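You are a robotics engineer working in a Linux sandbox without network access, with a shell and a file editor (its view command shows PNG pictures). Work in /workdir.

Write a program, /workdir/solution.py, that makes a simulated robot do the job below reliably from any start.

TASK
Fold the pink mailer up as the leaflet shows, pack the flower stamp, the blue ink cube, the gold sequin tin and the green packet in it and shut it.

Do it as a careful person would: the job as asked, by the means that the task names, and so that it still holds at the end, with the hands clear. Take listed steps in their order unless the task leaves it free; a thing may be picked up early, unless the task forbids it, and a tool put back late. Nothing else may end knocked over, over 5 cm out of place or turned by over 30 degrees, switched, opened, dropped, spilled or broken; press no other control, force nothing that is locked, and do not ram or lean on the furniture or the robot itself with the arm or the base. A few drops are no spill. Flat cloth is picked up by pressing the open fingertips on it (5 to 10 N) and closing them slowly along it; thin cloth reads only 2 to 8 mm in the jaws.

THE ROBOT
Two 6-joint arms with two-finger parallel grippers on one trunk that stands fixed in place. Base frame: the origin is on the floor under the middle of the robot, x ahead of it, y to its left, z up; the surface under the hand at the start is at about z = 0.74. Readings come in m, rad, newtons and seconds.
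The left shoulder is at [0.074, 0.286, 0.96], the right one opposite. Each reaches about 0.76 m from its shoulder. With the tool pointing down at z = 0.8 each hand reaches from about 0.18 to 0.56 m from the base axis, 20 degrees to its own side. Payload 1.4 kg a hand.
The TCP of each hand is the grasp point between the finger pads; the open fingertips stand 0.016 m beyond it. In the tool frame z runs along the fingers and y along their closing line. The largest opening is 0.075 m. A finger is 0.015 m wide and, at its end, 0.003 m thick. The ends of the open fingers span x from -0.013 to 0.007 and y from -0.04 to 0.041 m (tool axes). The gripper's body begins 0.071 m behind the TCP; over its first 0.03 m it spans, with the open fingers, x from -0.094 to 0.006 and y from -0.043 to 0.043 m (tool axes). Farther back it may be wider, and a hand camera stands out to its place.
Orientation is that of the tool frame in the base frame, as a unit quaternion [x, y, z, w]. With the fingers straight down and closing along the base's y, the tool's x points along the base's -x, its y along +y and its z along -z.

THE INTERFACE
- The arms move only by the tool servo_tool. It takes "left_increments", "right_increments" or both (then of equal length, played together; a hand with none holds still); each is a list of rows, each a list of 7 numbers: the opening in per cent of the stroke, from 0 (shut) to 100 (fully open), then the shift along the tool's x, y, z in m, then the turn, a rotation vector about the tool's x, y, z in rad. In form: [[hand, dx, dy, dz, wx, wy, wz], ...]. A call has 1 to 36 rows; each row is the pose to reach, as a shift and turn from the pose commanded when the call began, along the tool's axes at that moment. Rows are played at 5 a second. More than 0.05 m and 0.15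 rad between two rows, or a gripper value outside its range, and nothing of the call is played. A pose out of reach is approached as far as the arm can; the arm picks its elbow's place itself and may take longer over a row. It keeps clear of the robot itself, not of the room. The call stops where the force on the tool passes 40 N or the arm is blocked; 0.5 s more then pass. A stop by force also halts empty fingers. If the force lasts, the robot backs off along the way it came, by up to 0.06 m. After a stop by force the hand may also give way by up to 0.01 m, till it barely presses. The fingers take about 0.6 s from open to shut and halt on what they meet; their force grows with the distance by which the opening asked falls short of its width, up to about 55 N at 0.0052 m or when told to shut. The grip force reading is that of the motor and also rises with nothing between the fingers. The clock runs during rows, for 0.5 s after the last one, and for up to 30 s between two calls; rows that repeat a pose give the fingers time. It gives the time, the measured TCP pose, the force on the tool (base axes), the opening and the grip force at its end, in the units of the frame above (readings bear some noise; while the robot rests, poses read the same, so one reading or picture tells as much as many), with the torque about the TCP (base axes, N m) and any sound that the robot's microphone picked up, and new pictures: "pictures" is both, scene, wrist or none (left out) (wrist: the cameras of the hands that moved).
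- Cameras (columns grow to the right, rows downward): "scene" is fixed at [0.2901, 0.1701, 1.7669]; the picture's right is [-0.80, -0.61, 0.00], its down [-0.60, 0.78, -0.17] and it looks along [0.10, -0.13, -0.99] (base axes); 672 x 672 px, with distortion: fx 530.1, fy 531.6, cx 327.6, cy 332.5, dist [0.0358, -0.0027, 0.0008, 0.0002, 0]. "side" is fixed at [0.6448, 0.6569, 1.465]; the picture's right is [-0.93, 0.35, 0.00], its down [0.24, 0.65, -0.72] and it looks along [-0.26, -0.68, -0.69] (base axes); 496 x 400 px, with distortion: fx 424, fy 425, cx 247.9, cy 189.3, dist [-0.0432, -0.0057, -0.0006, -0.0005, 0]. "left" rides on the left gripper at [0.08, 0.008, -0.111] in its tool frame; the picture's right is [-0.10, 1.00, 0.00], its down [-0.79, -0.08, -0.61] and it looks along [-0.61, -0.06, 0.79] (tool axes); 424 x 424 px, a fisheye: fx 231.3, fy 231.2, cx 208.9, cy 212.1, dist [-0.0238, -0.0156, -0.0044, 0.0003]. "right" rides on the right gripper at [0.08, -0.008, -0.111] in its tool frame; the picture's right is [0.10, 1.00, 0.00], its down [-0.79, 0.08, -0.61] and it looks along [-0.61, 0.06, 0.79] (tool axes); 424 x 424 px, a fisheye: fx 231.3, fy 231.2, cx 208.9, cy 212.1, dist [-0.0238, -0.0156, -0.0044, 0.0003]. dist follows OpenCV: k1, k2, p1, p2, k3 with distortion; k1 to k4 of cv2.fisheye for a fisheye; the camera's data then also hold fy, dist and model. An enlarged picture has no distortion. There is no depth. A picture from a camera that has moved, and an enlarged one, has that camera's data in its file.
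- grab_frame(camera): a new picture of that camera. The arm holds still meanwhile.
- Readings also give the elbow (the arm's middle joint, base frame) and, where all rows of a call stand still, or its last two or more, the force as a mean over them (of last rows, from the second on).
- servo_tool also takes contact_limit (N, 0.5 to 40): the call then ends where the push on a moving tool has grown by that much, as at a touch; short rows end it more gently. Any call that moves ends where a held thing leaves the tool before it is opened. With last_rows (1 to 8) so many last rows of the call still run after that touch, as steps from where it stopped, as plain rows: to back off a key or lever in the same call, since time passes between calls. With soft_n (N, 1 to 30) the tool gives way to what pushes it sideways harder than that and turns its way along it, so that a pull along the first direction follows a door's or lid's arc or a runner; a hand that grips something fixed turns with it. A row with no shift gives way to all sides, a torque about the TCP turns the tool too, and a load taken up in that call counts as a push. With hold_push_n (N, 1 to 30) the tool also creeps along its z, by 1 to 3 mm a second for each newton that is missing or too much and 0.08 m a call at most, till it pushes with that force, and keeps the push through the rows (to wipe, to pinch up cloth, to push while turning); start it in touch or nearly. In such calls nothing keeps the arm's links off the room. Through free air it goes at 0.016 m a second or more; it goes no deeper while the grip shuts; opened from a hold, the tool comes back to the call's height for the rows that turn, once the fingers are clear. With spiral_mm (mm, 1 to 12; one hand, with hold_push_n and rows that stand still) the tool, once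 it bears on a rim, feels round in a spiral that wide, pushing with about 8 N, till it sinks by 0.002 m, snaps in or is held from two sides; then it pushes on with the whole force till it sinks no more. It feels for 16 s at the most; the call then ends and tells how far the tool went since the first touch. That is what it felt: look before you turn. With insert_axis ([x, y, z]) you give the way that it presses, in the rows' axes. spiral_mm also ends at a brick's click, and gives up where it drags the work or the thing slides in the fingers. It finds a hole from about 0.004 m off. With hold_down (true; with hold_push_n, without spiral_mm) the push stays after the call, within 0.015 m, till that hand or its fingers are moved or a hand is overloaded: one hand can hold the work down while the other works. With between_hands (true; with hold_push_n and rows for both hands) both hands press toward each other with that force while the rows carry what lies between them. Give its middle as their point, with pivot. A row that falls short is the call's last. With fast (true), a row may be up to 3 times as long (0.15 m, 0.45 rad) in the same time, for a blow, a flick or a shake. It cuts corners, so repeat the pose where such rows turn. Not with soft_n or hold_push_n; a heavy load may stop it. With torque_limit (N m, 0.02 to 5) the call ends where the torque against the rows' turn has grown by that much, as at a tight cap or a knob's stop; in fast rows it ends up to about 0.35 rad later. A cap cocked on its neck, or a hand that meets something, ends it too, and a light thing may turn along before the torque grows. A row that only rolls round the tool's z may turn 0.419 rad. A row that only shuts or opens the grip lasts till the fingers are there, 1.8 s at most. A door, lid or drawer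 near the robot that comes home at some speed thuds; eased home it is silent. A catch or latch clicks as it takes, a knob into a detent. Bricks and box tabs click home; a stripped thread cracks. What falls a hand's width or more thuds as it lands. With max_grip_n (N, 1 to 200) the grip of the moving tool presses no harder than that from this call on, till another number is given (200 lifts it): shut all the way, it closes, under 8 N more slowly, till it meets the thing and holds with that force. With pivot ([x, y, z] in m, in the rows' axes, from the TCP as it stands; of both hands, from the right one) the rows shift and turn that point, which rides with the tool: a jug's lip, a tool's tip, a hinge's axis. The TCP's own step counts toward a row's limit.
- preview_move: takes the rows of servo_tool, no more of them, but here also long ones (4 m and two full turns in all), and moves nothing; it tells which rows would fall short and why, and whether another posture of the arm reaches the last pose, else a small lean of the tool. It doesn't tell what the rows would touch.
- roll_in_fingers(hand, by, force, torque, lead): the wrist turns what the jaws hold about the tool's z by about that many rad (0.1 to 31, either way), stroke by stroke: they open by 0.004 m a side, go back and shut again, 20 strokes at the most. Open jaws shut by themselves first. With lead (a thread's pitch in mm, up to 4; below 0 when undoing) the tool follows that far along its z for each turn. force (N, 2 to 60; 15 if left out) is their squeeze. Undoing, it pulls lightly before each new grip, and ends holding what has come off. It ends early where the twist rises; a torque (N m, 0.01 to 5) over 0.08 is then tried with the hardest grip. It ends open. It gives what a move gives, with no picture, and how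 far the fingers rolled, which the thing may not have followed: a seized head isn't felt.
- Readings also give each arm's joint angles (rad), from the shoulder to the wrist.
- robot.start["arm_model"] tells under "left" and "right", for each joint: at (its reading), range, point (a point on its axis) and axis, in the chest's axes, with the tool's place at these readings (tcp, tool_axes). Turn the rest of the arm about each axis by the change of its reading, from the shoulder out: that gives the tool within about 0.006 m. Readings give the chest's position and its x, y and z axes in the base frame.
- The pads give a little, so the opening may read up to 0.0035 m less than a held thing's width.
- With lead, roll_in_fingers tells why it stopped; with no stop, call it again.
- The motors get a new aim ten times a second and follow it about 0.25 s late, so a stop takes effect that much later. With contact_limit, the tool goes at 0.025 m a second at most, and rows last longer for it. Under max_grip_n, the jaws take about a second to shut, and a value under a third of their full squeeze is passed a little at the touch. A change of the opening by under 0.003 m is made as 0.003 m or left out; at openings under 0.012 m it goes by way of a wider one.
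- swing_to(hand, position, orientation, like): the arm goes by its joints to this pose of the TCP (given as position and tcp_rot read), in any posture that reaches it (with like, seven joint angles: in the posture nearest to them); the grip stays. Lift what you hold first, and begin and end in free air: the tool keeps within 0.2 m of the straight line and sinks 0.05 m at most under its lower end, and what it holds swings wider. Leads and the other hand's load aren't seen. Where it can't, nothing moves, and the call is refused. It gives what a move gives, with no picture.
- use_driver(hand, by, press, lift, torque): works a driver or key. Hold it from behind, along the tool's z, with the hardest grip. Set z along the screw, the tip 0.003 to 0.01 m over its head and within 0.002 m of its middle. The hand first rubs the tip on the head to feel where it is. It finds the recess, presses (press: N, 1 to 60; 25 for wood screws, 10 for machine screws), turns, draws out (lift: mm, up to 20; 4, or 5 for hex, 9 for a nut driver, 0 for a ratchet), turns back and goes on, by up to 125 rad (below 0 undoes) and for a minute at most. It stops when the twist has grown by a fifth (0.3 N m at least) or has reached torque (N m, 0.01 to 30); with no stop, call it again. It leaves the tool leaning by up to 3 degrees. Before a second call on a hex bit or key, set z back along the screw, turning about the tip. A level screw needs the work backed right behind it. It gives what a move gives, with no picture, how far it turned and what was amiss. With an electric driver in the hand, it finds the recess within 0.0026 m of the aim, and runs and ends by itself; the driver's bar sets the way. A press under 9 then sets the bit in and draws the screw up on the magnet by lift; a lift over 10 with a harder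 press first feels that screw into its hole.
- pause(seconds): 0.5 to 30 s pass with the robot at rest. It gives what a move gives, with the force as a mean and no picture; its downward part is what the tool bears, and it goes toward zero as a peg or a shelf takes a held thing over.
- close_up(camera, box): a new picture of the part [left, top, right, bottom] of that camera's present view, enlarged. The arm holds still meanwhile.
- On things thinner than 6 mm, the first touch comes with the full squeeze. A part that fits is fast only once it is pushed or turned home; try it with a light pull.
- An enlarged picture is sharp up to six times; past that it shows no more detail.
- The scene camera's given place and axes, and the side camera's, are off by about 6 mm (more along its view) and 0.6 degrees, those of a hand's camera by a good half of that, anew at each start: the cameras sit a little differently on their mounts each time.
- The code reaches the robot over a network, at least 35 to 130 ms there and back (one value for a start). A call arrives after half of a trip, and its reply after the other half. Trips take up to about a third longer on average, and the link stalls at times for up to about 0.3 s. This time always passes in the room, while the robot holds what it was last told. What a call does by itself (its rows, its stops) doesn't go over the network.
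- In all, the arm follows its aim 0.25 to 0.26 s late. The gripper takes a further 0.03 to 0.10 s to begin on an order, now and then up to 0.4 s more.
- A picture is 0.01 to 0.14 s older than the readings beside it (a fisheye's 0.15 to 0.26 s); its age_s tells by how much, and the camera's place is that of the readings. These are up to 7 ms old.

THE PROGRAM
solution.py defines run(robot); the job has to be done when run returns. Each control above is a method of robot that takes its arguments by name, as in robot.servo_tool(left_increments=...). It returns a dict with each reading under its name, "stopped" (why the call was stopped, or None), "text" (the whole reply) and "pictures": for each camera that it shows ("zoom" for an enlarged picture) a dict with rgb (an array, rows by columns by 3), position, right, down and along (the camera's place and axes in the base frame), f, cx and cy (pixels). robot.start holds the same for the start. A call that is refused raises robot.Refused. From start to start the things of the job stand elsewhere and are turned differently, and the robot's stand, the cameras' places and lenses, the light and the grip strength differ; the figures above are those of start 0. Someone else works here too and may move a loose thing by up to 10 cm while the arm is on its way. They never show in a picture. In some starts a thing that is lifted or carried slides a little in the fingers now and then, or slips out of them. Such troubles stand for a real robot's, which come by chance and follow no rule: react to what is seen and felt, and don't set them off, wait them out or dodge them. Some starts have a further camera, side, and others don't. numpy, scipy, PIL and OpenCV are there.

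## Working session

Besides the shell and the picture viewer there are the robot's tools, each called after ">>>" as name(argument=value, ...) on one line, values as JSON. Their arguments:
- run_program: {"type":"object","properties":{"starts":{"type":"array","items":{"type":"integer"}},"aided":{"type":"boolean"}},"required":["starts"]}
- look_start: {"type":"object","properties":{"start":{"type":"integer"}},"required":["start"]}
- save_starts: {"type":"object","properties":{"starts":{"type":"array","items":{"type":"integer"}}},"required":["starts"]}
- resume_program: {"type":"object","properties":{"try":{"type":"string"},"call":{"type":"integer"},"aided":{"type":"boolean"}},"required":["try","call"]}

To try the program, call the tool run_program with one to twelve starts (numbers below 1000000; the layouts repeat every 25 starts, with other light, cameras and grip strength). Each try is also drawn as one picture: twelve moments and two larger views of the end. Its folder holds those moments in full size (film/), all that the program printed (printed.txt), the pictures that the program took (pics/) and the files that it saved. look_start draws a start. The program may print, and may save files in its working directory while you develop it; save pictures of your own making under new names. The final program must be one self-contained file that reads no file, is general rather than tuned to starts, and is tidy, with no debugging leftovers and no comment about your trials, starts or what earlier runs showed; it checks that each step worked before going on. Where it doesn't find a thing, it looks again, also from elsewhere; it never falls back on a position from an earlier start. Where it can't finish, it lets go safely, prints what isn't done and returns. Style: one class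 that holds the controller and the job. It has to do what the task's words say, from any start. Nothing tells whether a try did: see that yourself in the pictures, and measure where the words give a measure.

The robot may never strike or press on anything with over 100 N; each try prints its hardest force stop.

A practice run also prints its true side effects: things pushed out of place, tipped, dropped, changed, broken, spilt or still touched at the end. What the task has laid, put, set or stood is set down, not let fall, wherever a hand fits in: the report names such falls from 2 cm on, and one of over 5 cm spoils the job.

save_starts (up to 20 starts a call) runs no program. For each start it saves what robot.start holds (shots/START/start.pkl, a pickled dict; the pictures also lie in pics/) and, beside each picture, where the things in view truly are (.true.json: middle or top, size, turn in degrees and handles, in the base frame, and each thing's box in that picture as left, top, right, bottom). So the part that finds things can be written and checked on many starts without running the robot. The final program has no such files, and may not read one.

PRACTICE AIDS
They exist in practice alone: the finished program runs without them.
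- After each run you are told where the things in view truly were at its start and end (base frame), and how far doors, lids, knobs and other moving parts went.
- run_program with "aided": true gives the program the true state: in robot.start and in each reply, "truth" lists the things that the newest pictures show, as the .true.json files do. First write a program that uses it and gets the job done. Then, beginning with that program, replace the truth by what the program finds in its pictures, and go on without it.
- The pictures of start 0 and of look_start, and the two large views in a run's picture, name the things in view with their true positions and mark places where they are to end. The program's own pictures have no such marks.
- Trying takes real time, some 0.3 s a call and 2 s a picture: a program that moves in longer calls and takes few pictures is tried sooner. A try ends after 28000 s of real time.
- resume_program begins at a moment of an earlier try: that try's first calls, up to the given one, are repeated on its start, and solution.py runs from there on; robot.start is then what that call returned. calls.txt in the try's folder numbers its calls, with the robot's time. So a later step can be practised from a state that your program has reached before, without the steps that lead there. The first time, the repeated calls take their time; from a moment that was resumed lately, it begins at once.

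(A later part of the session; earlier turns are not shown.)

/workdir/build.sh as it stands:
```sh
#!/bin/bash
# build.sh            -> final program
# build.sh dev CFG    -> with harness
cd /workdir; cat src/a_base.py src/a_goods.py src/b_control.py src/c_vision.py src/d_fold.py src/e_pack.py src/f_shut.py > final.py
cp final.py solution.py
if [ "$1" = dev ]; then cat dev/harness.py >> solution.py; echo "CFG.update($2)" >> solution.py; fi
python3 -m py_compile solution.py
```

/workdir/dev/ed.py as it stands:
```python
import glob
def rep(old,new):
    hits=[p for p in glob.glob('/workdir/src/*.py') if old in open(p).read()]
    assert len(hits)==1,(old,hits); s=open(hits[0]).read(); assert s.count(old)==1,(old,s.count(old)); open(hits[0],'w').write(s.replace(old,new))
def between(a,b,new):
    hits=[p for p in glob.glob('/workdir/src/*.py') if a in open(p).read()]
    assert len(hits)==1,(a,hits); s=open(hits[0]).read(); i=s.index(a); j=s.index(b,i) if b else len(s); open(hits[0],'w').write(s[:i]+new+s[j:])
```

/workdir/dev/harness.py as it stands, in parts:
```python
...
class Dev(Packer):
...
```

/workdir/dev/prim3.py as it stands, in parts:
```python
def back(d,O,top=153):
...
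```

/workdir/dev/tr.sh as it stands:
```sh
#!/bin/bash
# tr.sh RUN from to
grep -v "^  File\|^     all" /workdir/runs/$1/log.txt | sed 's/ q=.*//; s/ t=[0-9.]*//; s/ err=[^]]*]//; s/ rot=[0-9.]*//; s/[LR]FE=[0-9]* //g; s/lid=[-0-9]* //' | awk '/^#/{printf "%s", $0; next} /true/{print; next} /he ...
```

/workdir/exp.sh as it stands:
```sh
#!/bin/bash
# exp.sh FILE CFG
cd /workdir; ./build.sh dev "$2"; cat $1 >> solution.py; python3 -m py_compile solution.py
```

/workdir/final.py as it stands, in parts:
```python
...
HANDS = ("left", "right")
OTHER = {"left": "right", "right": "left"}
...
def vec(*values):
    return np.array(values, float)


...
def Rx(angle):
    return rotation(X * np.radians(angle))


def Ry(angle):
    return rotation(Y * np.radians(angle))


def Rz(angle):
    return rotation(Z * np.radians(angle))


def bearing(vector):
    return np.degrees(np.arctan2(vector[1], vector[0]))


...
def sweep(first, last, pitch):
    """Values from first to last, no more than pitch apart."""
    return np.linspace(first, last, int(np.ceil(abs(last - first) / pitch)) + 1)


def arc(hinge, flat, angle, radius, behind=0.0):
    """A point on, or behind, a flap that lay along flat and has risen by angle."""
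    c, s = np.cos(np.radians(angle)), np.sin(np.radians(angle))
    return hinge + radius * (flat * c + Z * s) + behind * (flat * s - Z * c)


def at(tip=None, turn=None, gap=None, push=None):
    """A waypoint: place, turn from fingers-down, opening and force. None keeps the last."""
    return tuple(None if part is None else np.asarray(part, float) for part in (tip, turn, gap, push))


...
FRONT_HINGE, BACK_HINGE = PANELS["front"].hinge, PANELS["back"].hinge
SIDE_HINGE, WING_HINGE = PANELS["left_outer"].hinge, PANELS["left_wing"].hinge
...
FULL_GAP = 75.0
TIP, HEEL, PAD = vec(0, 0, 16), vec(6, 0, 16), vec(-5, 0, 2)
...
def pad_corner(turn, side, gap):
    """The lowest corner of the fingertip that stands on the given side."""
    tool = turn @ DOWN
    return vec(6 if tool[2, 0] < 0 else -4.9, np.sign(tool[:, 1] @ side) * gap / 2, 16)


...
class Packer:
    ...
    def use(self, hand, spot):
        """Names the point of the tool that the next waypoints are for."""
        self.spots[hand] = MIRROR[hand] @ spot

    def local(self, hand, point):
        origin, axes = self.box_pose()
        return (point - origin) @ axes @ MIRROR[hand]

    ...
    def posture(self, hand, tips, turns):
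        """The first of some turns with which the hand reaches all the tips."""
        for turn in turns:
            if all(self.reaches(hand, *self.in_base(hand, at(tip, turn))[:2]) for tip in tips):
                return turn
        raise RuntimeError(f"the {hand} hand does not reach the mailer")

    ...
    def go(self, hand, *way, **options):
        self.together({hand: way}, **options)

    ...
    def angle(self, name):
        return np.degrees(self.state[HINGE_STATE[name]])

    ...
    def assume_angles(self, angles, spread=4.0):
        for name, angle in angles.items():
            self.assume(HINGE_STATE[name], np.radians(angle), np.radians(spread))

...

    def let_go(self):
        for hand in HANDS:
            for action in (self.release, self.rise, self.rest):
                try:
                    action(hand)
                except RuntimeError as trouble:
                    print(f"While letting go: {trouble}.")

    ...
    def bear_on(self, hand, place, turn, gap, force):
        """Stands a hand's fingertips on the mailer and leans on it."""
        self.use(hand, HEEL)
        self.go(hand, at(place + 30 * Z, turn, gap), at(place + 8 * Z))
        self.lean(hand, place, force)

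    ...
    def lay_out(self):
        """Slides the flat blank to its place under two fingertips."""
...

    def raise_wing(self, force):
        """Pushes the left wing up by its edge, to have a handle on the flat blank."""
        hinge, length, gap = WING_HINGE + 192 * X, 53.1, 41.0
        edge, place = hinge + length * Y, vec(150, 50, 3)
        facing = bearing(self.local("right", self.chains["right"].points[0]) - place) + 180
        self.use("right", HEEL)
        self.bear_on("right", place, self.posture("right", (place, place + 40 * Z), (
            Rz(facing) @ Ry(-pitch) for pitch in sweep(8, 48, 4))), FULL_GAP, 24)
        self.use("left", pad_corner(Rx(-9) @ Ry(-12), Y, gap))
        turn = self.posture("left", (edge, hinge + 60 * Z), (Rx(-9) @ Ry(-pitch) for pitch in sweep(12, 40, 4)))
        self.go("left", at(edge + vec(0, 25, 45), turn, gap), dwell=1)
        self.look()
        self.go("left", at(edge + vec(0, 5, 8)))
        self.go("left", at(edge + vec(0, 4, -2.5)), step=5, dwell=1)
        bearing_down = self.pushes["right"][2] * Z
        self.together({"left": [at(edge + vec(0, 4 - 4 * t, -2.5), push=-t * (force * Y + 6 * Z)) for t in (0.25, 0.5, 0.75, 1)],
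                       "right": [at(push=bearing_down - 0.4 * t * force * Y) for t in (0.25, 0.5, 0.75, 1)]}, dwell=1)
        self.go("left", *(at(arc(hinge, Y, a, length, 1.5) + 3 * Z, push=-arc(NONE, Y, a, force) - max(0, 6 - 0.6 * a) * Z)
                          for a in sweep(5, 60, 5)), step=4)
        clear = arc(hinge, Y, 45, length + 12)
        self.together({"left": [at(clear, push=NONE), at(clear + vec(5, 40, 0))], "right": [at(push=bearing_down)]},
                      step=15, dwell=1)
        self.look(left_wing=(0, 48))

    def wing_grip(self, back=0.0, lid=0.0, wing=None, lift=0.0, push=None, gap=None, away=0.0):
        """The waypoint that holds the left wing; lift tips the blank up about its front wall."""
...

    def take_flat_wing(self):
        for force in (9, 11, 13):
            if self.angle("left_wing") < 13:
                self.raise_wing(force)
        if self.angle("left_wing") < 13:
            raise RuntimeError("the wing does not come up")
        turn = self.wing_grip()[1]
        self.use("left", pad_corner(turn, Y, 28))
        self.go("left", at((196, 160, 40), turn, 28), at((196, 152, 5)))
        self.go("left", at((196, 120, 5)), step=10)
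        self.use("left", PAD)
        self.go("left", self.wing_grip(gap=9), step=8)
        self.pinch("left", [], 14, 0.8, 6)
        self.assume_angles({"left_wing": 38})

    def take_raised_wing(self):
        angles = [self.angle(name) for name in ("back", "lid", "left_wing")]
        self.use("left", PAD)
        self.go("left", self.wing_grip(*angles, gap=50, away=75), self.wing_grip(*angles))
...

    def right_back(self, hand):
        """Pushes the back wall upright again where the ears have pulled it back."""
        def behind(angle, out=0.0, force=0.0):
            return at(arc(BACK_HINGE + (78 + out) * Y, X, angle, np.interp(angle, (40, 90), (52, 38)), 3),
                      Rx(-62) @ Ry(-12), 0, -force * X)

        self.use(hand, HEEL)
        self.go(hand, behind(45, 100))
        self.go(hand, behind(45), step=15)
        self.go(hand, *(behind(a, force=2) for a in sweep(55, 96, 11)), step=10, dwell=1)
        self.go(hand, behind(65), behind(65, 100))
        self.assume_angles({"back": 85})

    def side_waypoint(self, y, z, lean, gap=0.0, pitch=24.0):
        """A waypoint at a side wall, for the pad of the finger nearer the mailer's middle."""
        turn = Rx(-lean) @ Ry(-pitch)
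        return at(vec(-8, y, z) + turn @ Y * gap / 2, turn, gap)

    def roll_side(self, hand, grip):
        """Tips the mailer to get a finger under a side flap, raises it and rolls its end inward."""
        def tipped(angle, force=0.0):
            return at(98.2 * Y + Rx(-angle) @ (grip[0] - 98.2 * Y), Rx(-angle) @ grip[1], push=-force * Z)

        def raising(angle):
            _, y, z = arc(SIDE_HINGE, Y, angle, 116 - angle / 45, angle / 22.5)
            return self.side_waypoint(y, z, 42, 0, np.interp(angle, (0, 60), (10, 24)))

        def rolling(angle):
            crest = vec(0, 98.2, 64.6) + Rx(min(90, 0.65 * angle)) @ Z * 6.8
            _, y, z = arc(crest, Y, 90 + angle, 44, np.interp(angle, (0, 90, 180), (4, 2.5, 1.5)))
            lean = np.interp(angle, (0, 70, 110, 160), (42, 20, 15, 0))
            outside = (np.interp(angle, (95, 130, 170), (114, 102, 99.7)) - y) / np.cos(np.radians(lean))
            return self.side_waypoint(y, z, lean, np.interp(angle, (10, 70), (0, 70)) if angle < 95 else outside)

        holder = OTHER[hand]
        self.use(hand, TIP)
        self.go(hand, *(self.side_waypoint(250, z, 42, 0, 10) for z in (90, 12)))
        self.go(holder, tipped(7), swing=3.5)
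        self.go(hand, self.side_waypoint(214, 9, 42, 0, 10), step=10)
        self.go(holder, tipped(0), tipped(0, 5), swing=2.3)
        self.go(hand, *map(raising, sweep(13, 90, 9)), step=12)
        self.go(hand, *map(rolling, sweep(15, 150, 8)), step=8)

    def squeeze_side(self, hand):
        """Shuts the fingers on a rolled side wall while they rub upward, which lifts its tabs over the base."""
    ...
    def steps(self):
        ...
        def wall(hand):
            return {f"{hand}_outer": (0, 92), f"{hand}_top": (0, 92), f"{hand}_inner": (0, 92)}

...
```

```bash
cd /workdir && cat > /tmp/ed2.py <<'E'
exec(open('/workdir/dev/ed.py').read())
between('    def right_back(self, hand):','    def side_waypoint','''    def right_back(self, hand):
        """Pushes the back wall upright where the ears have pulled it back, passing under the wing and over the goods."""
        def behind(angle, out=0.0, force=0.0):
            return at(arc(BACK_HINGE + (83 + out) * Y, X, angle, np.interp(angle, (45, 70, 90), (62, 45, 40)), 3),
                      Rx(-70) @ Ry(-12), 0, -force * X)

        self.use(hand, HEEL)
        self.go(hand, behind(45, 85))
        self.go(hand, behind(45), step=15)
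        self.go(hand, *(behind(a, force=2) for a in sweep(55, 96, 11)), step=10, dwell=1)
        self.go(hand, behind(65), behind(65, 85))
        self.assume_angles({"back": 88})

''')
rep('''        self.go(hand, *(self.side_waypoint(250, z, 42, 0, 10) for z in (90, 12)))
        self.go(holder, tipped(7), swing=3.5)
        self.go(hand, self.side_waypoint(214, 9, 42, 0, 10), step=10)
        self.go(holder, tipped(0), tipped(0, 5), swing=2.3)
        self.go(hand, *map(raising, sweep(13, 90, 9)), step=12)
        self.go(hand, *map(rolling, sweep(15, 150, 8)), step=8)
''','''        if self.angle(f"{hand}_inner") < 35:
            self.go(hand, *(self.side_waypoint(250, z, 42, 0, 10) for z in (90, 12)))
            self.go(holder, tipped(7), swing=3.5)
            self.go(hand, self.side_waypoint(214, 9, 42, 0, 10), step=10)
            self.go(holder, tipped(0), tipped(0, 5), swing=2.3)
            self.go(hand, *map(raising, sweep(13, 90, 9)), *map(rolling, sweep(15, 62, 8)), step=10)
        else:
            self.go(hand, scooping(172, 110, 22), scooping(172, 9, 22), scooping(152, 8, 48))
            self.go(hand, *(scooping(*arc(SIDE_HINGE, Y, a, 52, 2)[1:], 44) for a in sweep(12, 84, 9)), step=10)
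        self.go(hand, *map(rolling, sweep(70, 150, 8)), step=8)
''')
rep('''        holder = OTHER[hand]
        self.use(hand, TIP)
        if self.angle(f"{hand}_inner")''','''        def scooping(y, z, lean):
            """For the outer finger of the open hand, round a flap that has been rolled before and has sprung back."""
            return self.side_waypoint(*(vec(0, y, z) - Rx(-lean) @ Y * FULL_GAP)[1:], lean, FULL_GAP, 15)

        holder = OTHER[hand]
        self.use(hand, TIP)
        if self.angle(f"{hand}_inner")''')
# flat wing
between('    def raise_wing(self, force):','''        self.use("left", pad_corner(Rx(-9)''','''    def raise_wing(self, force):
        """Pushes the left wing up by its edge, while the right hand bears on the lid."""
        hinge, length, gap = WING_HINGE + 192 * X, 53.1, 41.0
        edge = hinge + length * Y
''')
between('    def take_flat_wing(self):','''        self.use("left", PAD)
        self.go("left", self.wing_grip(gap=9)''','''    def take_flat_wing(self):
        """Gets a handle on the flat blank."""
        self.lay_out()
        place = vec(150, 50, 3)
        facing = bearing(self.local("right", self.chains["right"].points[0]) - place) + 180
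        self.use("right", HEEL)
        self.bear_on("right", place, self.posture("right", (place, place + 40 * Z), (
            Rz(facing) @ Ry(-pitch) for pitch in sweep(8, 48, 4))), FULL_GAP, 24)
        for force in (9, 11, 13):
            if self.angle("left_wing") < 13:
                self.raise_wing(force)
        if self.angle("left_wing") < 13:
            raise RuntimeError("the wing does not come up")
        turn, gap = self.wing_grip()[1], np.interp(self.angle("left_wing"), (13, 48), (30, 66))
        self.use("left", pad_corner(turn, Y, gap))
        self.go("left", at((196, 160, 45), turn, gap), at((196, 152, 5)))
        self.go("left", at((196, 120, 5)), step=10)
''')
E
python3 /tmp/ed2.py && cat > dev/e62.py <<'E'
class Exp(Dev):
    first=True
    def lock_side(s,hand):
        if s.first:
            s.first=False; s.squeeze_side(hand); s.go(hand, s.side_waypoint(78.8, 20, 0, 30), dwell=2, grip=200); raise RuntimeError('made up')
        Dev.lock_side(s,hand)
def run(robot): Exp(robot).run()
E
./exp.sh dev/e62.py "resume=[('102_start9',7)],stop=8,retry=True,trace=[7],loud=True"
```

```text
(no output)
```

>>> resume_program(try="102_start9", call=162, aided=true)

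```text
start 9: the program ran to its end; ended at 447 s after 94 calls; force stops 0; side effects: none; picture: runs/110_start9/film.png
truly, at the start (base frame, m): pink mailer middle [0.374, 0.173, 0.741], turned -92.0 degrees; flower stamp middle [0.409, -0.306, 0.757], turned -50.0 degrees; pink mailer inside top [0.378, 0.173, 0.743], turned -92.0 degrees; blue ink cube middle [0.469, -0.265, 0.757], turned -64.0 degrees; gold sequin tin middle [0.531, -0.223, 0.757], turned -56.0 degrees; green packet middle [0.591, -0.183, 0.757], turned -52.0 degrees; pink mailer right front ear middle [0.279, 0.054, 0.741], turned to -0.0 degrees (shut 90.0, open 0.0); pink mailer front wall middle [0.282, 0.176, 0.741], turned to 0.0 degrees (shut 90.0, open 0.0); pink mailer right outer wall middle [0.37, 0.043, 0.741], turned to 0.0 degrees (shut 90.0, open 0.0); pink mailer right wall top middle [0.369, 0.008, 0.741], turned to 0.0 degrees (shut 90.0, open 0.0); pink mailer right inner wall middle [0.368, -0.026, 0.741], turned to 0.0 degrees (shut 90.0, open 0.0); pink mailer right back ear middle [0.462, 0.048, 0.741], turned to 0.0 degrees (shut 90.0, open 0.0); pink mailer left front ear middle [0.286, 0.298, 0.741], turned to -0.0 degrees (shut 90.0, open 0.0); pink mailer back wall middle [0.468, 0.17, 0.741], turned to -0.0 degrees (shut 90.0, open 0.0); pink mailer left outer wall middle [0.378, 0.303, 0.741], turned to 0.0 degrees (shut 90.0, open 0.0); swap goods board middle [0.5, -0.244, 0.744], turned -56.0 degrees
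truly, at the end (base frame, m): pink mailer middle [0.315, 0.062, 0.741], turned -78.0 degrees; flower stamp middle [0.409, -0.306, 0.757], turned -50.0 degrees; pink mailer inside top [0.319, 0.063, 0.743], turned -78.0 degrees; blue ink cube middle [0.469, -0.265, 0.757], turned -64.0 degrees; gold sequin tin middle [0.531, -0.223, 0.757], turned -56.0 degrees; green packet middle [0.591, -0.183, 0.757], turned -52.0 degrees; pink mailer left lid wing middle [0.384, 0.19, 0.858], turned to 1.4 degrees (shut 90.0, open 0.0); pink mailer right lid wing middle [0.431, -0.026, 0.858], turned to 0.3 degrees (shut 90.0, open 0.0); pink mailer right inner wall middle [0.343, -0.067, 0.797], turned to 58.3 degrees (shut 90.0, open 0.0); pink mailer right wall top middle [0.348, -0.089, 0.774], turned to 53.6 degrees (shut 90.0, open 0.0); pink mailer right outer wall middle [0.342, -0.062, 0.756], turned to 27.4 degrees (shut 90.0, open 0.0); pink mailer left back ear middle [0.33, 0.162, 0.773], turned to 90.8 degrees (shut 90.0, open 0.0); pink mailer right back ear middle [0.371, -0.025, 0.773], turned to 86.2 degrees (shut 90.0, open 0.0); pink mailer left inner wall middle [0.272, 0.256, 0.743], turned to 0.8 degrees (shut 90.0, open 0.0); pink mailer left wall top middle [0.279, 0.223, 0.742], turned to 0.8 degrees (shut 90.0, open 0.0); pink mailer right front ear middle [0.302, -0.038, 0.772], turned to 89.6 degrees (shut 90.0, open 0.0)
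truly, parts that move: pink mailer right front ear turns from 90 (shut) to 0 (open) degrees: -0 at the start, -0 to 102.6 on the way, 89.6 at the end; pink mailer front wall turns from 90 (shut) to 0 (open) degrees: 0 at the start, 0 to 92.2 on the way, 90.2 at the end; pink mailer right outer wall turns from 90 (shut) to 0 (open) degrees: 0 at the start, 0 to 90.4 on the way, 27.4 at the end; pink mailer right wall top turns from 90 (shut) to 0 (open) degrees: 0 at the start, -0.1 to 98.3 on the way, 53.6 at the end; pink mailer right inner wall turns from 90 (shut) to 0 (open) degrees: 0 at the start, 0 to 111 on the way, 58.3 at the end; pink mailer right back ear turns from 90 (shut) to 0 (open) degrees: 0 at the start, 0 to 102.1 on the way, 86.2 at the end; pink mailer left front ear turns from 90 (shut) to 0 (open) degrees: -0 at the start, -0 to 92.2 on the way, 91.9 at the end; pink mailer back wall turns from 90 (shut) to 0 (open) degrees: -0 at the start, -0 to 92.2 on the way, 86.2 at the end
resumed 102_start9 7
== 7 the right wall @162 t=285.6 real=0
  look12 #168 share=0.83 box=[399.9 128.4   4. ] d=[-13.1   0.4  -0. ] tilt=0.0 back=68/69 LFE=98/92 LBE=101/91 RBE=92/86
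Trouble with the right wall: made up.
  look13 #192 share=0.72 box=[343.  131.4   5.3] d=[22.   9.4  0.3] tilt=64.0 LFE=98/92 LBE=102/90 RBE=93/85 RO=79/51 RT=-1/54 RI=-0/58
Trouble with the right wall: the left hand does not hold the card.
  look14 #205 share=0.73 box=[307.8  83.   14. ] d=[-10.2  -1.    1. ] tilt=0.0 LBE=100/91 RBE=93/85 RO=51/49 RT=94/53 RI=19/58
  look15 #211 share=0.82 box=[307.8  83.4  14.2] d=[-11.2  -0.6   0.2] tilt=0.0 back=73 LBE=100/91 RBE=94/85 RT=93/53 RI=19/58
Trouble with the right wall: the right hand does not hold the card.
  look16 #234 share=0.83 box=[306.3  71.6  13.9] d=[-9.7 -0.4  0.9] tilt=0.0 LBE=99/91 RBE=94/86 RO=28/30 RT=91/53 RI=24/58
  look17 #240 share=0.80 box=[306.4  71.7  14.2] d=[-9.6 -0.3  0.2] tilt=0.0 back=85/85 LFE=98/92 LBE=100/91 RT=87/53 RI=26/58
Trouble with the right wall: the right hand does not hold the card.
GAVE UP
```

```bash
cd /workdir && dev/tr.sh 110_start9 4 50 | grep -v "level_top\|rest\|draw_down"
```

```text
#169 right_back r tip=[ 107.5 -167. 44.3] F=[-0.4 -0.3 2. ] gap=0.0 true front=90 LBE=91 RBE=86 [413. 128. 4. 0.]
#170 right_back r tip=[106.8 -82.5 44.1] F=[-1.4 -0.6 1.5] gap=0.0 true front=90 back=69 LBE=91 RBE=86 [413. 128. 4. 0.]
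#171 right_back r tip=[ 61.7 -83.6 41.2] F=[ 4.1 -2.4 1. ] gap=0.0 true front=90 back=92 LBE=91 RBE=86 [411. 127. 3. 0.]
#172 right_back r tip=[ 86.5 -167.8 41.2] F=[-0.8 -0.4 -1. ] gap=0.0 true front=90 LBE=91 RBE=86 [410. 127. 3. 0.]
#173 roll_side r tip=[ -8.5 -249.3 13.6] F=[-0.5 -1.2 0.3] gap=0.0 true front=90 back=90 LBE=91 [410. 127. 3. 0.]
#174 roll_side l tip=[-59.5 61.1 36.2] F=[ 0.6 0.1 -0.2] gap=2.3 true front=90 back=89 LBE=91 LO=6 [413. 129. 4. 6.]
#175 roll_side r tip=[ -8.1 -213.8 9.8] F=[0.8 0. 0.6] gap=0.0 true front=90 back=89 LBE=91 LO=6 [413. 129. 4. 6.]
#176 roll_side l tip=[-61.5 56.1 30.8] F=[ 1.7 -0.8 7.2] gap=2.3 true front=90 LBE=91 RBE=86 RO=9 RT=5 RI=4 [412. 127. 4. 0.]
#177 roll_side r tip=[ -5.7 -79.6 86.9] F=[-1.7 -0.6 2. ] gap=60.8 true front=90 LBE=91 RBE=90 RO=90 RT=45 RI=13 [412. 128. 4. 0.]
#178 roll_side r tip=[ -4.5 -82.2 30.2] F=[-1.7 -1.5 2.4] gap=34.3 true front=90 back=88 LBE=91 RBE=90 RO=89 RT=98 RI=49 [412. 128. 4. 0.]
#179 squeeze_side r tip=[ -2.9 -87. 26.4] F=[-1.4 -0.5 2.3] gap=28.6 true front=90 back=88 LBE=91 RBE=90 RO=89 RT=98 RI=57 [412. 128. 4. 0.]
#180 squeeze_side r tip=[ -9.6 -96.7 36.3] F=[ 0.6 -0.3 -4.7] gap=8.6 true front=91 back=86 LBE=91 RBE=90 RO=90 RT=69 RI=111 [409. 123. 3. 1.]
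#181 lock_side r tip=[ -5.6 -92.2 21.8] F=[1.1 0. 0.3] gap=30.4 true front=90 back=86 LBE=91 RBE=89 RO=89 RT=76 RI=86 [409. 123. 3. 1.]
 s.first=False; s.squeeze_side(hand); s.go(hand, s.side_waypoint(78.8, 20, 0, 30), dwell=2, grip=200); raise RuntimeError('made up')
RuntimeError: made up
#182 release l tip=[-62.3 53.3 32. ] F=[ 0.6 0.5 -1.1] gap=32.2 true front=90 back=86 LBE=91 RBE=89 RO=88 RT=75 RI=84 [409. 121. 3. 0.]
#183 withdraw l tip=[-60.9 84. 71.2] F=[-0. -0.1 -0.3] gap=32.2 true front=90 back=86 LBE=91 RBE=89 RO=88 RT=75 RI=84 [408. 120. 3. 0.]
#184 rise l tip=[-62.2 81.7 114.8] F=[-1.1 0.5 -0.6] gap=32.2 true front=90 back=86 LBE=91 RBE=89 RO=88 RT=75 RI=84 [408. 120. 3. 0.]
#186 release r tip=[ -6.2 -92.8 20.6] F=[-0.9 -0.4 0.9] gap=35.9 true front=90 back=86 RBE=89 RO=88 RT=74 RI=82 [408. 120. 3. 0.]
#187 withdraw r tip=[-27.2 -93. 63. ] F=[1.1 0.8 0. ] gap=35.9 true front=90 back=84 RBE=89 RO=88 RT=71 RI=81 [385. 114. -1. 24.]
#188 rise r tip=[-29. -94.2 111.7] F=[ 0.9 0. -1.6] gap=35.9 true front=87 back=84 RBE=89 RO=87 RT=68 RI=77 [366. 107. 6. 37.]
#193 hold_front l tip=[-62.2 55.4 30.6] F=[-0.2 0. 1.2] gap=40.3 true front=92 back=72 LBE=95 RT=53 RI=58 [317. 83. 14. 0.]
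#194 pinch l tip=[-61.7 55.3 30.7] F=[-0.5 -0.4 -0.2] gap=0.0 true front=92 back=72 LBE=91 RT=53 RI=58 [317. 83. 14. 0.]
 raise RuntimeError(f"the {hand} hand does not hold the card")
RuntimeError: the left hand does not hold the card
#195 release l tip=[-61.7 55.3 30.7] F=[ 0.2 -0.1 -0.8] gap=32.0 true front=92 back=72 LBE=91 RT=53 RI=58 [318. 84. 13. 0.]
#196 withdraw l tip=[-62.5 85.2 71.5] F=[-0.2 -0.1 -0.8] gap=32.0 true LBE=91 RBE=85 RT=53 RI=58 [318. 84. 13. 0.]
#197 rise l tip=[-61.4 83.8 114.6] F=[-0. 0. -0.4] gap=32.0 true LBE=91 RBE=85 RT=53 RI=58 [318. 84. 13. 0.]
#199 release r tip=[ 46.2 -207.5 131.7] F=[ 0.1 0.4 -0.5] gap=74.9 true LBE=91 RBE=85 RO=49 RT=53 RI=58 [318. 84. 13. 0.]
#200 withdraw r tip=[ 43.9 -235. 171.1] F=[-0.2 -1. -0.5] gap=74.9 true LBE=91 RBE=85 RO=49 RT=53 RI=58 [318. 84. 13. 0.]
#201 rise r tip=[ 44. -235.3 171. ] F=[ 0.5 0.6 -0.3] gap=74.9 true LBE=91 RBE=85 RO=49 RT=53 RI=58 [318. 84. 13. 0.]
#206 hold_front l tip=[-57.6 53.8 33.5] F=[-0. -0.9 0.8] gap=40.0 true front=92 LBE=91 RBE=85 RO=49 RT=53 RI=58 [318. 84. 13. 0.]
#207 pinch l tip=[-61.1 54.9 33. ] F=[-0.3 -0.1 0.4] gap=2.3 true front=90 LBE=91 RBE=85 RO=49 RT=53 RI=58 [319. 84. 13. 0.]
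#208 hold_front l tip=[-63.3 54.9 32. ] F=[ 0.5 3. 12.5] gap=2.3 true front=90 LBE=91 RBE=85 RO=49 RT=53 RI=58 [319. 84. 14. 0.]
#212 right_back r tip=[ 108. -168. 44.2] F=[-0.6 0.6 0.5] gap=0.0 true front=90 LBE=91 RBE=85 RO=49 RT=53 RI=58 [319. 84. 14. 0.]
#213 right_back r tip=[106. -83.1 43.8] F=[ 1.1 -0.3 -0.7] gap=0.0 true front=90 back=72 LBE=91 RBE=85 RO=49 RT=53 RI=58 [319. 83. 14. 0.]
#214 right_back r tip=[ 64.6 -83.8 42.3] F=[ 4.9 -2.4 2.4] gap=0.0 true front=90 back=81 LBE=91 RBE=85 RO=51 RT=53 RI=58 [315. 80. 11. 0.]
#215 right_back r tip=[ 88. -167. 43.4] F=[-1.3 1.6 0.9] gap=0.0 true front=90 LBE=91 RBE=85 RO=50 RT=53 RI=58 [316. 81. 12. 0.]
#216 roll_side r tip=[ -6.6 -248.3 11.8] F=[-0. -0.4 1. ] gap=0.0 true front=90 back=81 LBE=91 RO=50 RT=53 [316. 81. 12. 0.]
#217 roll_side l tip=[-60.5 57.3 37.6] F=[ 0.1 -1.1 0.6] gap=2.3 true front=90 back=81 LBE=91 LO=6 RO=50 RT=53 [318. 83. 14. 6.]
#218 roll_side r tip=[ -8. -214.8 7.8] F=[ 1.6 -0.8 -1.5] gap=0.0 true front=90 back=81 LBE=91 LO=6 RO=50 RT=53 RI=58 [318. 83. 14. 6.]
#219 roll_side l tip=[-64. 55.5 32.2] F=[-0.7 1.9 16. ] gap=2.3 true front=90 LBE=91 RBE=85 RO=50 RT=53 RI=58 [317. 84. 14. 0.]
#220 roll_side r tip=[ -6.5 -83.8 83.1] F=[ 0. -0.3 0.4] gap=61.1 true front=90 LBE=91 RBE=85 RO=50 RT=53 RI=58 [317. 84. 14. 0.]
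```

```bash
cd /workdir && cat > /tmp/ed3.py <<'E'
exec(open('/workdir/dev/ed.py').read())
between('        def scooping(y, z, lean):','        self.go(hand, *map(rolling, sweep(70','''        def scooping(angle, lean, away=0.0):
            """For the open hand, whose outer finger lifts a flap that has been rolled before and has sprung back."""
            _, y, z = arc(SIDE_HINGE, Y, angle, 52, 2) + Rx(-lean) @ vec(0, -FULL_GAP, away)
            return self.side_waypoint(y, z, lean, FULL_GAP, 15)

        holder, under = OTHER[hand], max(10.0, self.angle(f"{hand}_outer") - 14)
        self.use(hand, TIP)
        if self.angle(f"{hand}_top") + self.angle(f"{hand}_inner") < 50:
            self.go(hand, *(self.side_waypoint(250, z, 42, 0, 10) for z in (90, 12)))
            self.go(holder, tipped(7), swing=3.5)
            self.go(hand, self.side_waypoint(214, 9, 42, 0, 10), step=10)
            self.go(holder, tipped(0), tipped(0, 5), swing=2.3)
            self.go(hand, *map(raising, sweep(13, 90, 9)), *map(rolling, sweep(15, 62, 8)), step=10)
        else:
            self.go(hand, scooping(under, 36, 90), scooping(under, 36))
            self.go(hand, *(scooping(a, 48) for a in sweep(under + 6, 84, 9)), step=10)
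''')
rep('''        self.go(hand, *map(rolling, sweep(70, 150, 8)), step=8)
''','''        self.go(hand, *map(rolling, sweep(70, 150, 8)), step=8)
        self.assume_angles({f"{hand}_outer": 40, f"{hand}_top": 50, f"{hand}_inner": 58}, 10)
''')
rep('''{f"{hand}_outer": (0, 92), f"{hand}_top": (0, 92), f"{hand}_inner": (0, 92)}''','''{f"{hand}_outer": (0, 92), f"{hand}_top": (0, 60), f"{hand}_inner": (0, 68)}''')
rep('''    def let_go(self):
        for hand in HANDS:''','''    def let_go(self):
        """Clears both hands, the one that holds the mailer down last."""
        for hand in sorted(HANDS, key=lambda hand: -self.pushes[hand][2]):''')
E
python3 /tmp/ed3.py; ./exp.sh dev/e62.py "resume=[('102_start9',7)],stop=8,retry=True,trace=[7],loud=True"
```

```text
(no output)
```

>>> resume_program(try="102_start9", call=162, aided=true)

```text
start 9: the program ran to its end; ended at 388 s after 69 calls; force stops 0; side effects: none; picture: runs/111_start9/film.png
truly, at the start (base frame, m): pink mailer middle [0.374, 0.173, 0.741], turned -92.0 degrees; flower stamp middle [0.409, -0.306, 0.757], turned -50.0 degrees; pink mailer inside top [0.378, 0.173, 0.743], turned -92.0 degrees; blue ink cube middle [0.469, -0.265, 0.757], turned -64.0 degrees; gold sequin tin middle [0.531, -0.223, 0.757], turned -56.0 degrees; green packet middle [0.591, -0.183, 0.757], turned -52.0 degrees; pink mailer right front ear middle [0.279, 0.054, 0.741], turned to -0.0 degrees (shut 90.0, open 0.0); pink mailer front wall middle [0.282, 0.176, 0.741], turned to 0.0 degrees (shut 90.0, open 0.0); pink mailer right outer wall middle [0.37, 0.043, 0.741], turned to 0.0 degrees (shut 90.0, open 0.0); pink mailer right wall top middle [0.369, 0.008, 0.741], turned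 to 0.0 degrees (shut 90.0, open 0.0); pink mailer right inner wall middle [0.368, -0.026, 0.741], turned to 0.0 degrees (shut 90.0, open 0.0); pink mailer right back ear middle [0.462, 0.048, 0.741], turned to 0.0 degrees (shut 90.0, open 0.0); pink mailer left front ear middle [0.286, 0.298, 0.741], turned to -0.0 degrees (shut 90.0, open 0.0); pink mailer back wall middle [0.468, 0.17, 0.741], turned to -0.0 degrees (shut 90.0, open 0.0); pink mailer left outer wall middle [0.378, 0.303, 0.741], turned to 0.0 degrees (shut 90.0, open 0.0); swap goods board middle [0.5, -0.244, 0.744], turned -56.0 degrees
truly, at the end (base frame, m): pink mailer middle [0.408, 0.125, 0.741], turned -86.0 degrees; flower stamp middle [0.409, -0.306, 0.757], turned -50.0 degrees; pink mailer inside top [0.412, 0.125, 0.743], turned -86.0 degrees; blue ink cube middle [0.469, -0.265, 0.757], turned -64.0 degrees; gold sequin tin middle [0.531, -0.223, 0.757], turned -56.0 degrees; green packet middle [0.591, -0.183, 0.757], turned -52.0 degrees; pink mailer right lid wing middle [0.504, 0.02, 0.86], turned to 0.3 degrees (shut 90.0, open 0.0); pink mailer right wall top middle [0.414, 0.03, 0.804], turned to 92.8 degrees (shut 90.0, open 0.0); pink mailer left lid wing middle [0.49, 0.241, 0.86], turned to 1.4 degrees (shut 90.0, open 0.0); pink mailer left inner wall middle [0.395, 0.323, 0.743], turned to 0.2 degrees (shut 90.0, open 0.0); pink mailer left wall top middle [0.398, 0.289, 0.742], turned to 0.6 degrees (shut 90.0, open 0.0); pink mailer right outer wall middle [0.415, 0.026, 0.773], turned to 89.6 degrees (shut 90.0, open 0.0); pink mailer left front ear middle [0.368, 0.216, 0.772], turned to 91.9 degrees (shut 90.0, open 0.0); pink mailer right inner wall middle [0.414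, 0.033, 0.773], turned to 86.5 degrees (shut 90.0, open 0.0); pink mailer right front ear middle [0.381, 0.028, 0.772], turned to 89.5 degrees (shut 90.0, open 0.0); pink mailer left outer wall middle [0.4, 0.254, 0.742], turned to 0.6 degrees (shut 90.0, open 0.0)
truly, parts that move: pink mailer right front ear turns from 90 (shut) to 0 (open) degrees: -0 at the start, -0 to 90.1 on the way, 89.5 at the end; pink mailer front wall turns from 90 (shut) to 0 (open) degrees: 0 at the start, 0 to 90.7 on the way, 90.3 at the end; pink mailer right outer wall turns from 90 (shut) to 0 (open) degrees: 0 at the start, 0 to 90.4 on the way, 89.6 at the end; pink mailer right wall top turns from 90 (shut) to 0 (open) degrees: 0 at the start, -0.1 to 98.3 on the way, 92.8 at the end; pink mailer right inner wall turns from 90 (shut) to 0 (open) degrees: 0 at the start, 0 to 111.2 on the way, 86.5 at the end; pink mailer right back ear turns from 90 (shut) to 0 (open) degrees: 0 at the start, 0 to 90 on the way, 89.5 at the end; pink mailer left front ear turns from 90 (shut) to 0 (open) degrees: -0 at the start, -0 to 92.1 on the way, 91.9 at the end; pink mailer back wall turns from 90 (shut) to 0 (open) degrees: -0 at the start, -0 to 92.2 on the way, 88 at the end
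resumed 102_start9 7
== 7 the right wall @162 t=285.6 real=0
  look12 #168 share=0.82 box=[400.6 128.7   4.1] d=[-12.4   0.7   0.1] tilt=0.0 back=68/69 LFE=100/92 LBE=101/91
Trouble with the right wall: made up.
  look13 #192 share=0.87 box=[398.2 124.6   3.8] d=[-12.8  -0.4  -0.2] tilt=0.0 LFE=101/92 RO=91/90 RT=66/70 RI=26/109
  look14 #198 share=0.81 box=[396.6 125.2   4.1] d=[-12.4   0.2   0.1] tilt=0.0 back=87/88 LFE=103/92 LBE=103/91
  look15 #231 share=0.83 box=[396.8 124.8   4.1] d=[-11.2  -0.2   0.1] tilt=0.0 LFE=104/92
== 8 the left wall @231 t=387.9 real=298
```

```bash
cd /workdir && dev/tr.sh 111_start9 17 50 | grep -v "level_top\|rest\|draw_down" | head -24
```

```text
 s.first=False; s.squeeze_side(hand); s.go(hand, s.side_waypoint(78.8, 20, 0, 30), dwell=2, grip=200); raise RuntimeError('made up')
RuntimeError: made up
#182 release r tip=[ -6.4 -94.5 21.8] F=[-0.9 -0.8 -0. ] gap=36.4 true front=90 back=88 LBE=91 RBE=90 RO=90 RT=69 RI=109 [410. 122. 3. 1.]
#183 withdraw r tip=[-25.7 -94.1 64.1] F=[ 0.9 1.9 -1.1] gap=36.4 true front=90 LBE=91 RBE=90 RO=90 RT=69 RI=109 [410. 122. 3. 1.]
#184 rise r tip=[-28.9 -96.7 114.3] F=[ 0.7 0.4 -0.6] gap=36.4 true front=90 LBE=91 RBE=90 RO=90 RT=69 RI=109 [410. 122. 3. 1.]
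#186 release l tip=[-61.6 54.4 31.9] F=[0. 0.3 0.2] gap=32.2 true front=90 back=88 LBE=91 RO=90 RT=70 [411. 125. 4. 0.]
#187 withdraw l tip=[-61.6 85. 72. ] F=[ 0.5 -0.3 0.2] gap=32.2 true front=90 LBE=91 RO=90 RT=70 [411. 125. 4. 0.]
#188 rise l tip=[-62.4 84.6 114.2] F=[ 0.9 -0.1 -0.3] gap=32.2 true front=90 LBE=91 RO=90 RT=70 RI=109 [411. 125. 4. 0.]
#193 hold_front l tip=[-56.9 53.8 30.4] F=[-1.4 0.2 0. ] gap=40.3 true front=90 back=88 LBE=91 RO=90 RT=70 [411. 125. 4. 0.]
#194 pinch l tip=[-60.8 54.4 30.1] F=[-0.6 0.8 1.4] gap=2.3 true front=90 back=88 LBE=91 RO=90 RT=70 [410. 125. 4. 0.]
#195 hold_front l tip=[-62.9 55.5 29.6] F=[ 0.6 -1.2 4.4] gap=2.3 true front=90 back=88 LBE=91 RO=90 RT=70 [409. 125. 4. 0.]
#199 roll_side r tip=[ -9. -85.3 75.5] F=[-1. -0.5 0.1] gap=74.9 true front=90 LBE=91 RBE=90 RO=90 RT=70 RI=108 [408. 125. 4. 0.]
#200 roll_side r tip=[ -6.1 -81.3 82.7] F=[-0.3 -1.2 0.5] gap=74.9 true front=90 LBE=91 RBE=90 RO=90 RT=70 RI=108 [408. 125. 4. 0.]
#201 roll_side r tip=[ -6.5 -83.1 28.6] F=[-2.7 -0.6 0.9] gap=33.0 true front=90 back=88 LBE=91 RBE=89 RO=88 RT=66 RI=85 [408. 125. 4. 0.]
#202 squeeze_side r tip=[ -5.5 -92.1 24.4] F=[1.1 1.5 0. ] gap=30.2 true front=90 back=88 LBE=91 RBE=89 RO=89 RT=71 RI=92 [408. 125. 4. 0.]
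#203 squeeze_side r tip=[-10.2 -97.3 37.4] F=[-0.3 0.8 -4.5] gap=8.6 true front=91 back=87 LBE=91 RBE=90 RO=90 RT=69 RI=111 [406. 120. 3. 1.]
 heard 212 click, click
#214 lock_side r tip=[ -8.5 -95.7 19.4] F=[ 0.7 1.5 -1.3] gap=30.2 true front=90 back=88 LBE=91 RBE=90 RO=90 RT=80 RI=100 [407. 125. 4. 0.]
#215 lock_side r tip=[ -6.8 -94.1 99.1] F=[-0.4 -0.3 -0.8] gap=30.2 true front=90 LBE=91 RBE=90 RO=90 RT=80 RI=100 [407. 125. 4. 0.]
```

```bash
cd /workdir && ls && cat build.sh && wc -l src/* && ls runs | tail -20
```

```text
__pycache__
build.sh
dev
exp.sh
final.py
last.sh
mk.sh
mk4.sh
mk5.sh
mo.py
pics
runs
shots
solution.py
src
src_101
src_102
start0
v
#!/bin/bash
# build.sh            -> final program
# build.sh dev CFG    -> with harness
cd /workdir; cat src/a_base.py src/a_goods.py src/b_control.py src/c_vision.py src/d_fold.py src/e_pack.py src/f_shut.py > final.py
cp final.py solution.py
if [ "$1" = dev ]; then cat dev/harness.py >> solution.py; echo "CFG.update($2)" >> solution.py; fi
python3 -m py_compile solution.py
  360 src/a_base.py
  104 src/a_goods.py
  204 src/b_control.py
  220 src/c_vision.py
  529 src/d_fold.py
  209 src/e_pack.py
  190 src/f_shut.py
 1816 total
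102_start15
102_start16
102_start17
102_start18
102_start19
102_start20
102_start21
102_start22
102_start23
102_start7
102_start9
103_start9
104_start7
105_start9
106_start9
107_start9
108_start9
109_start9
110_start9
111_start9
```

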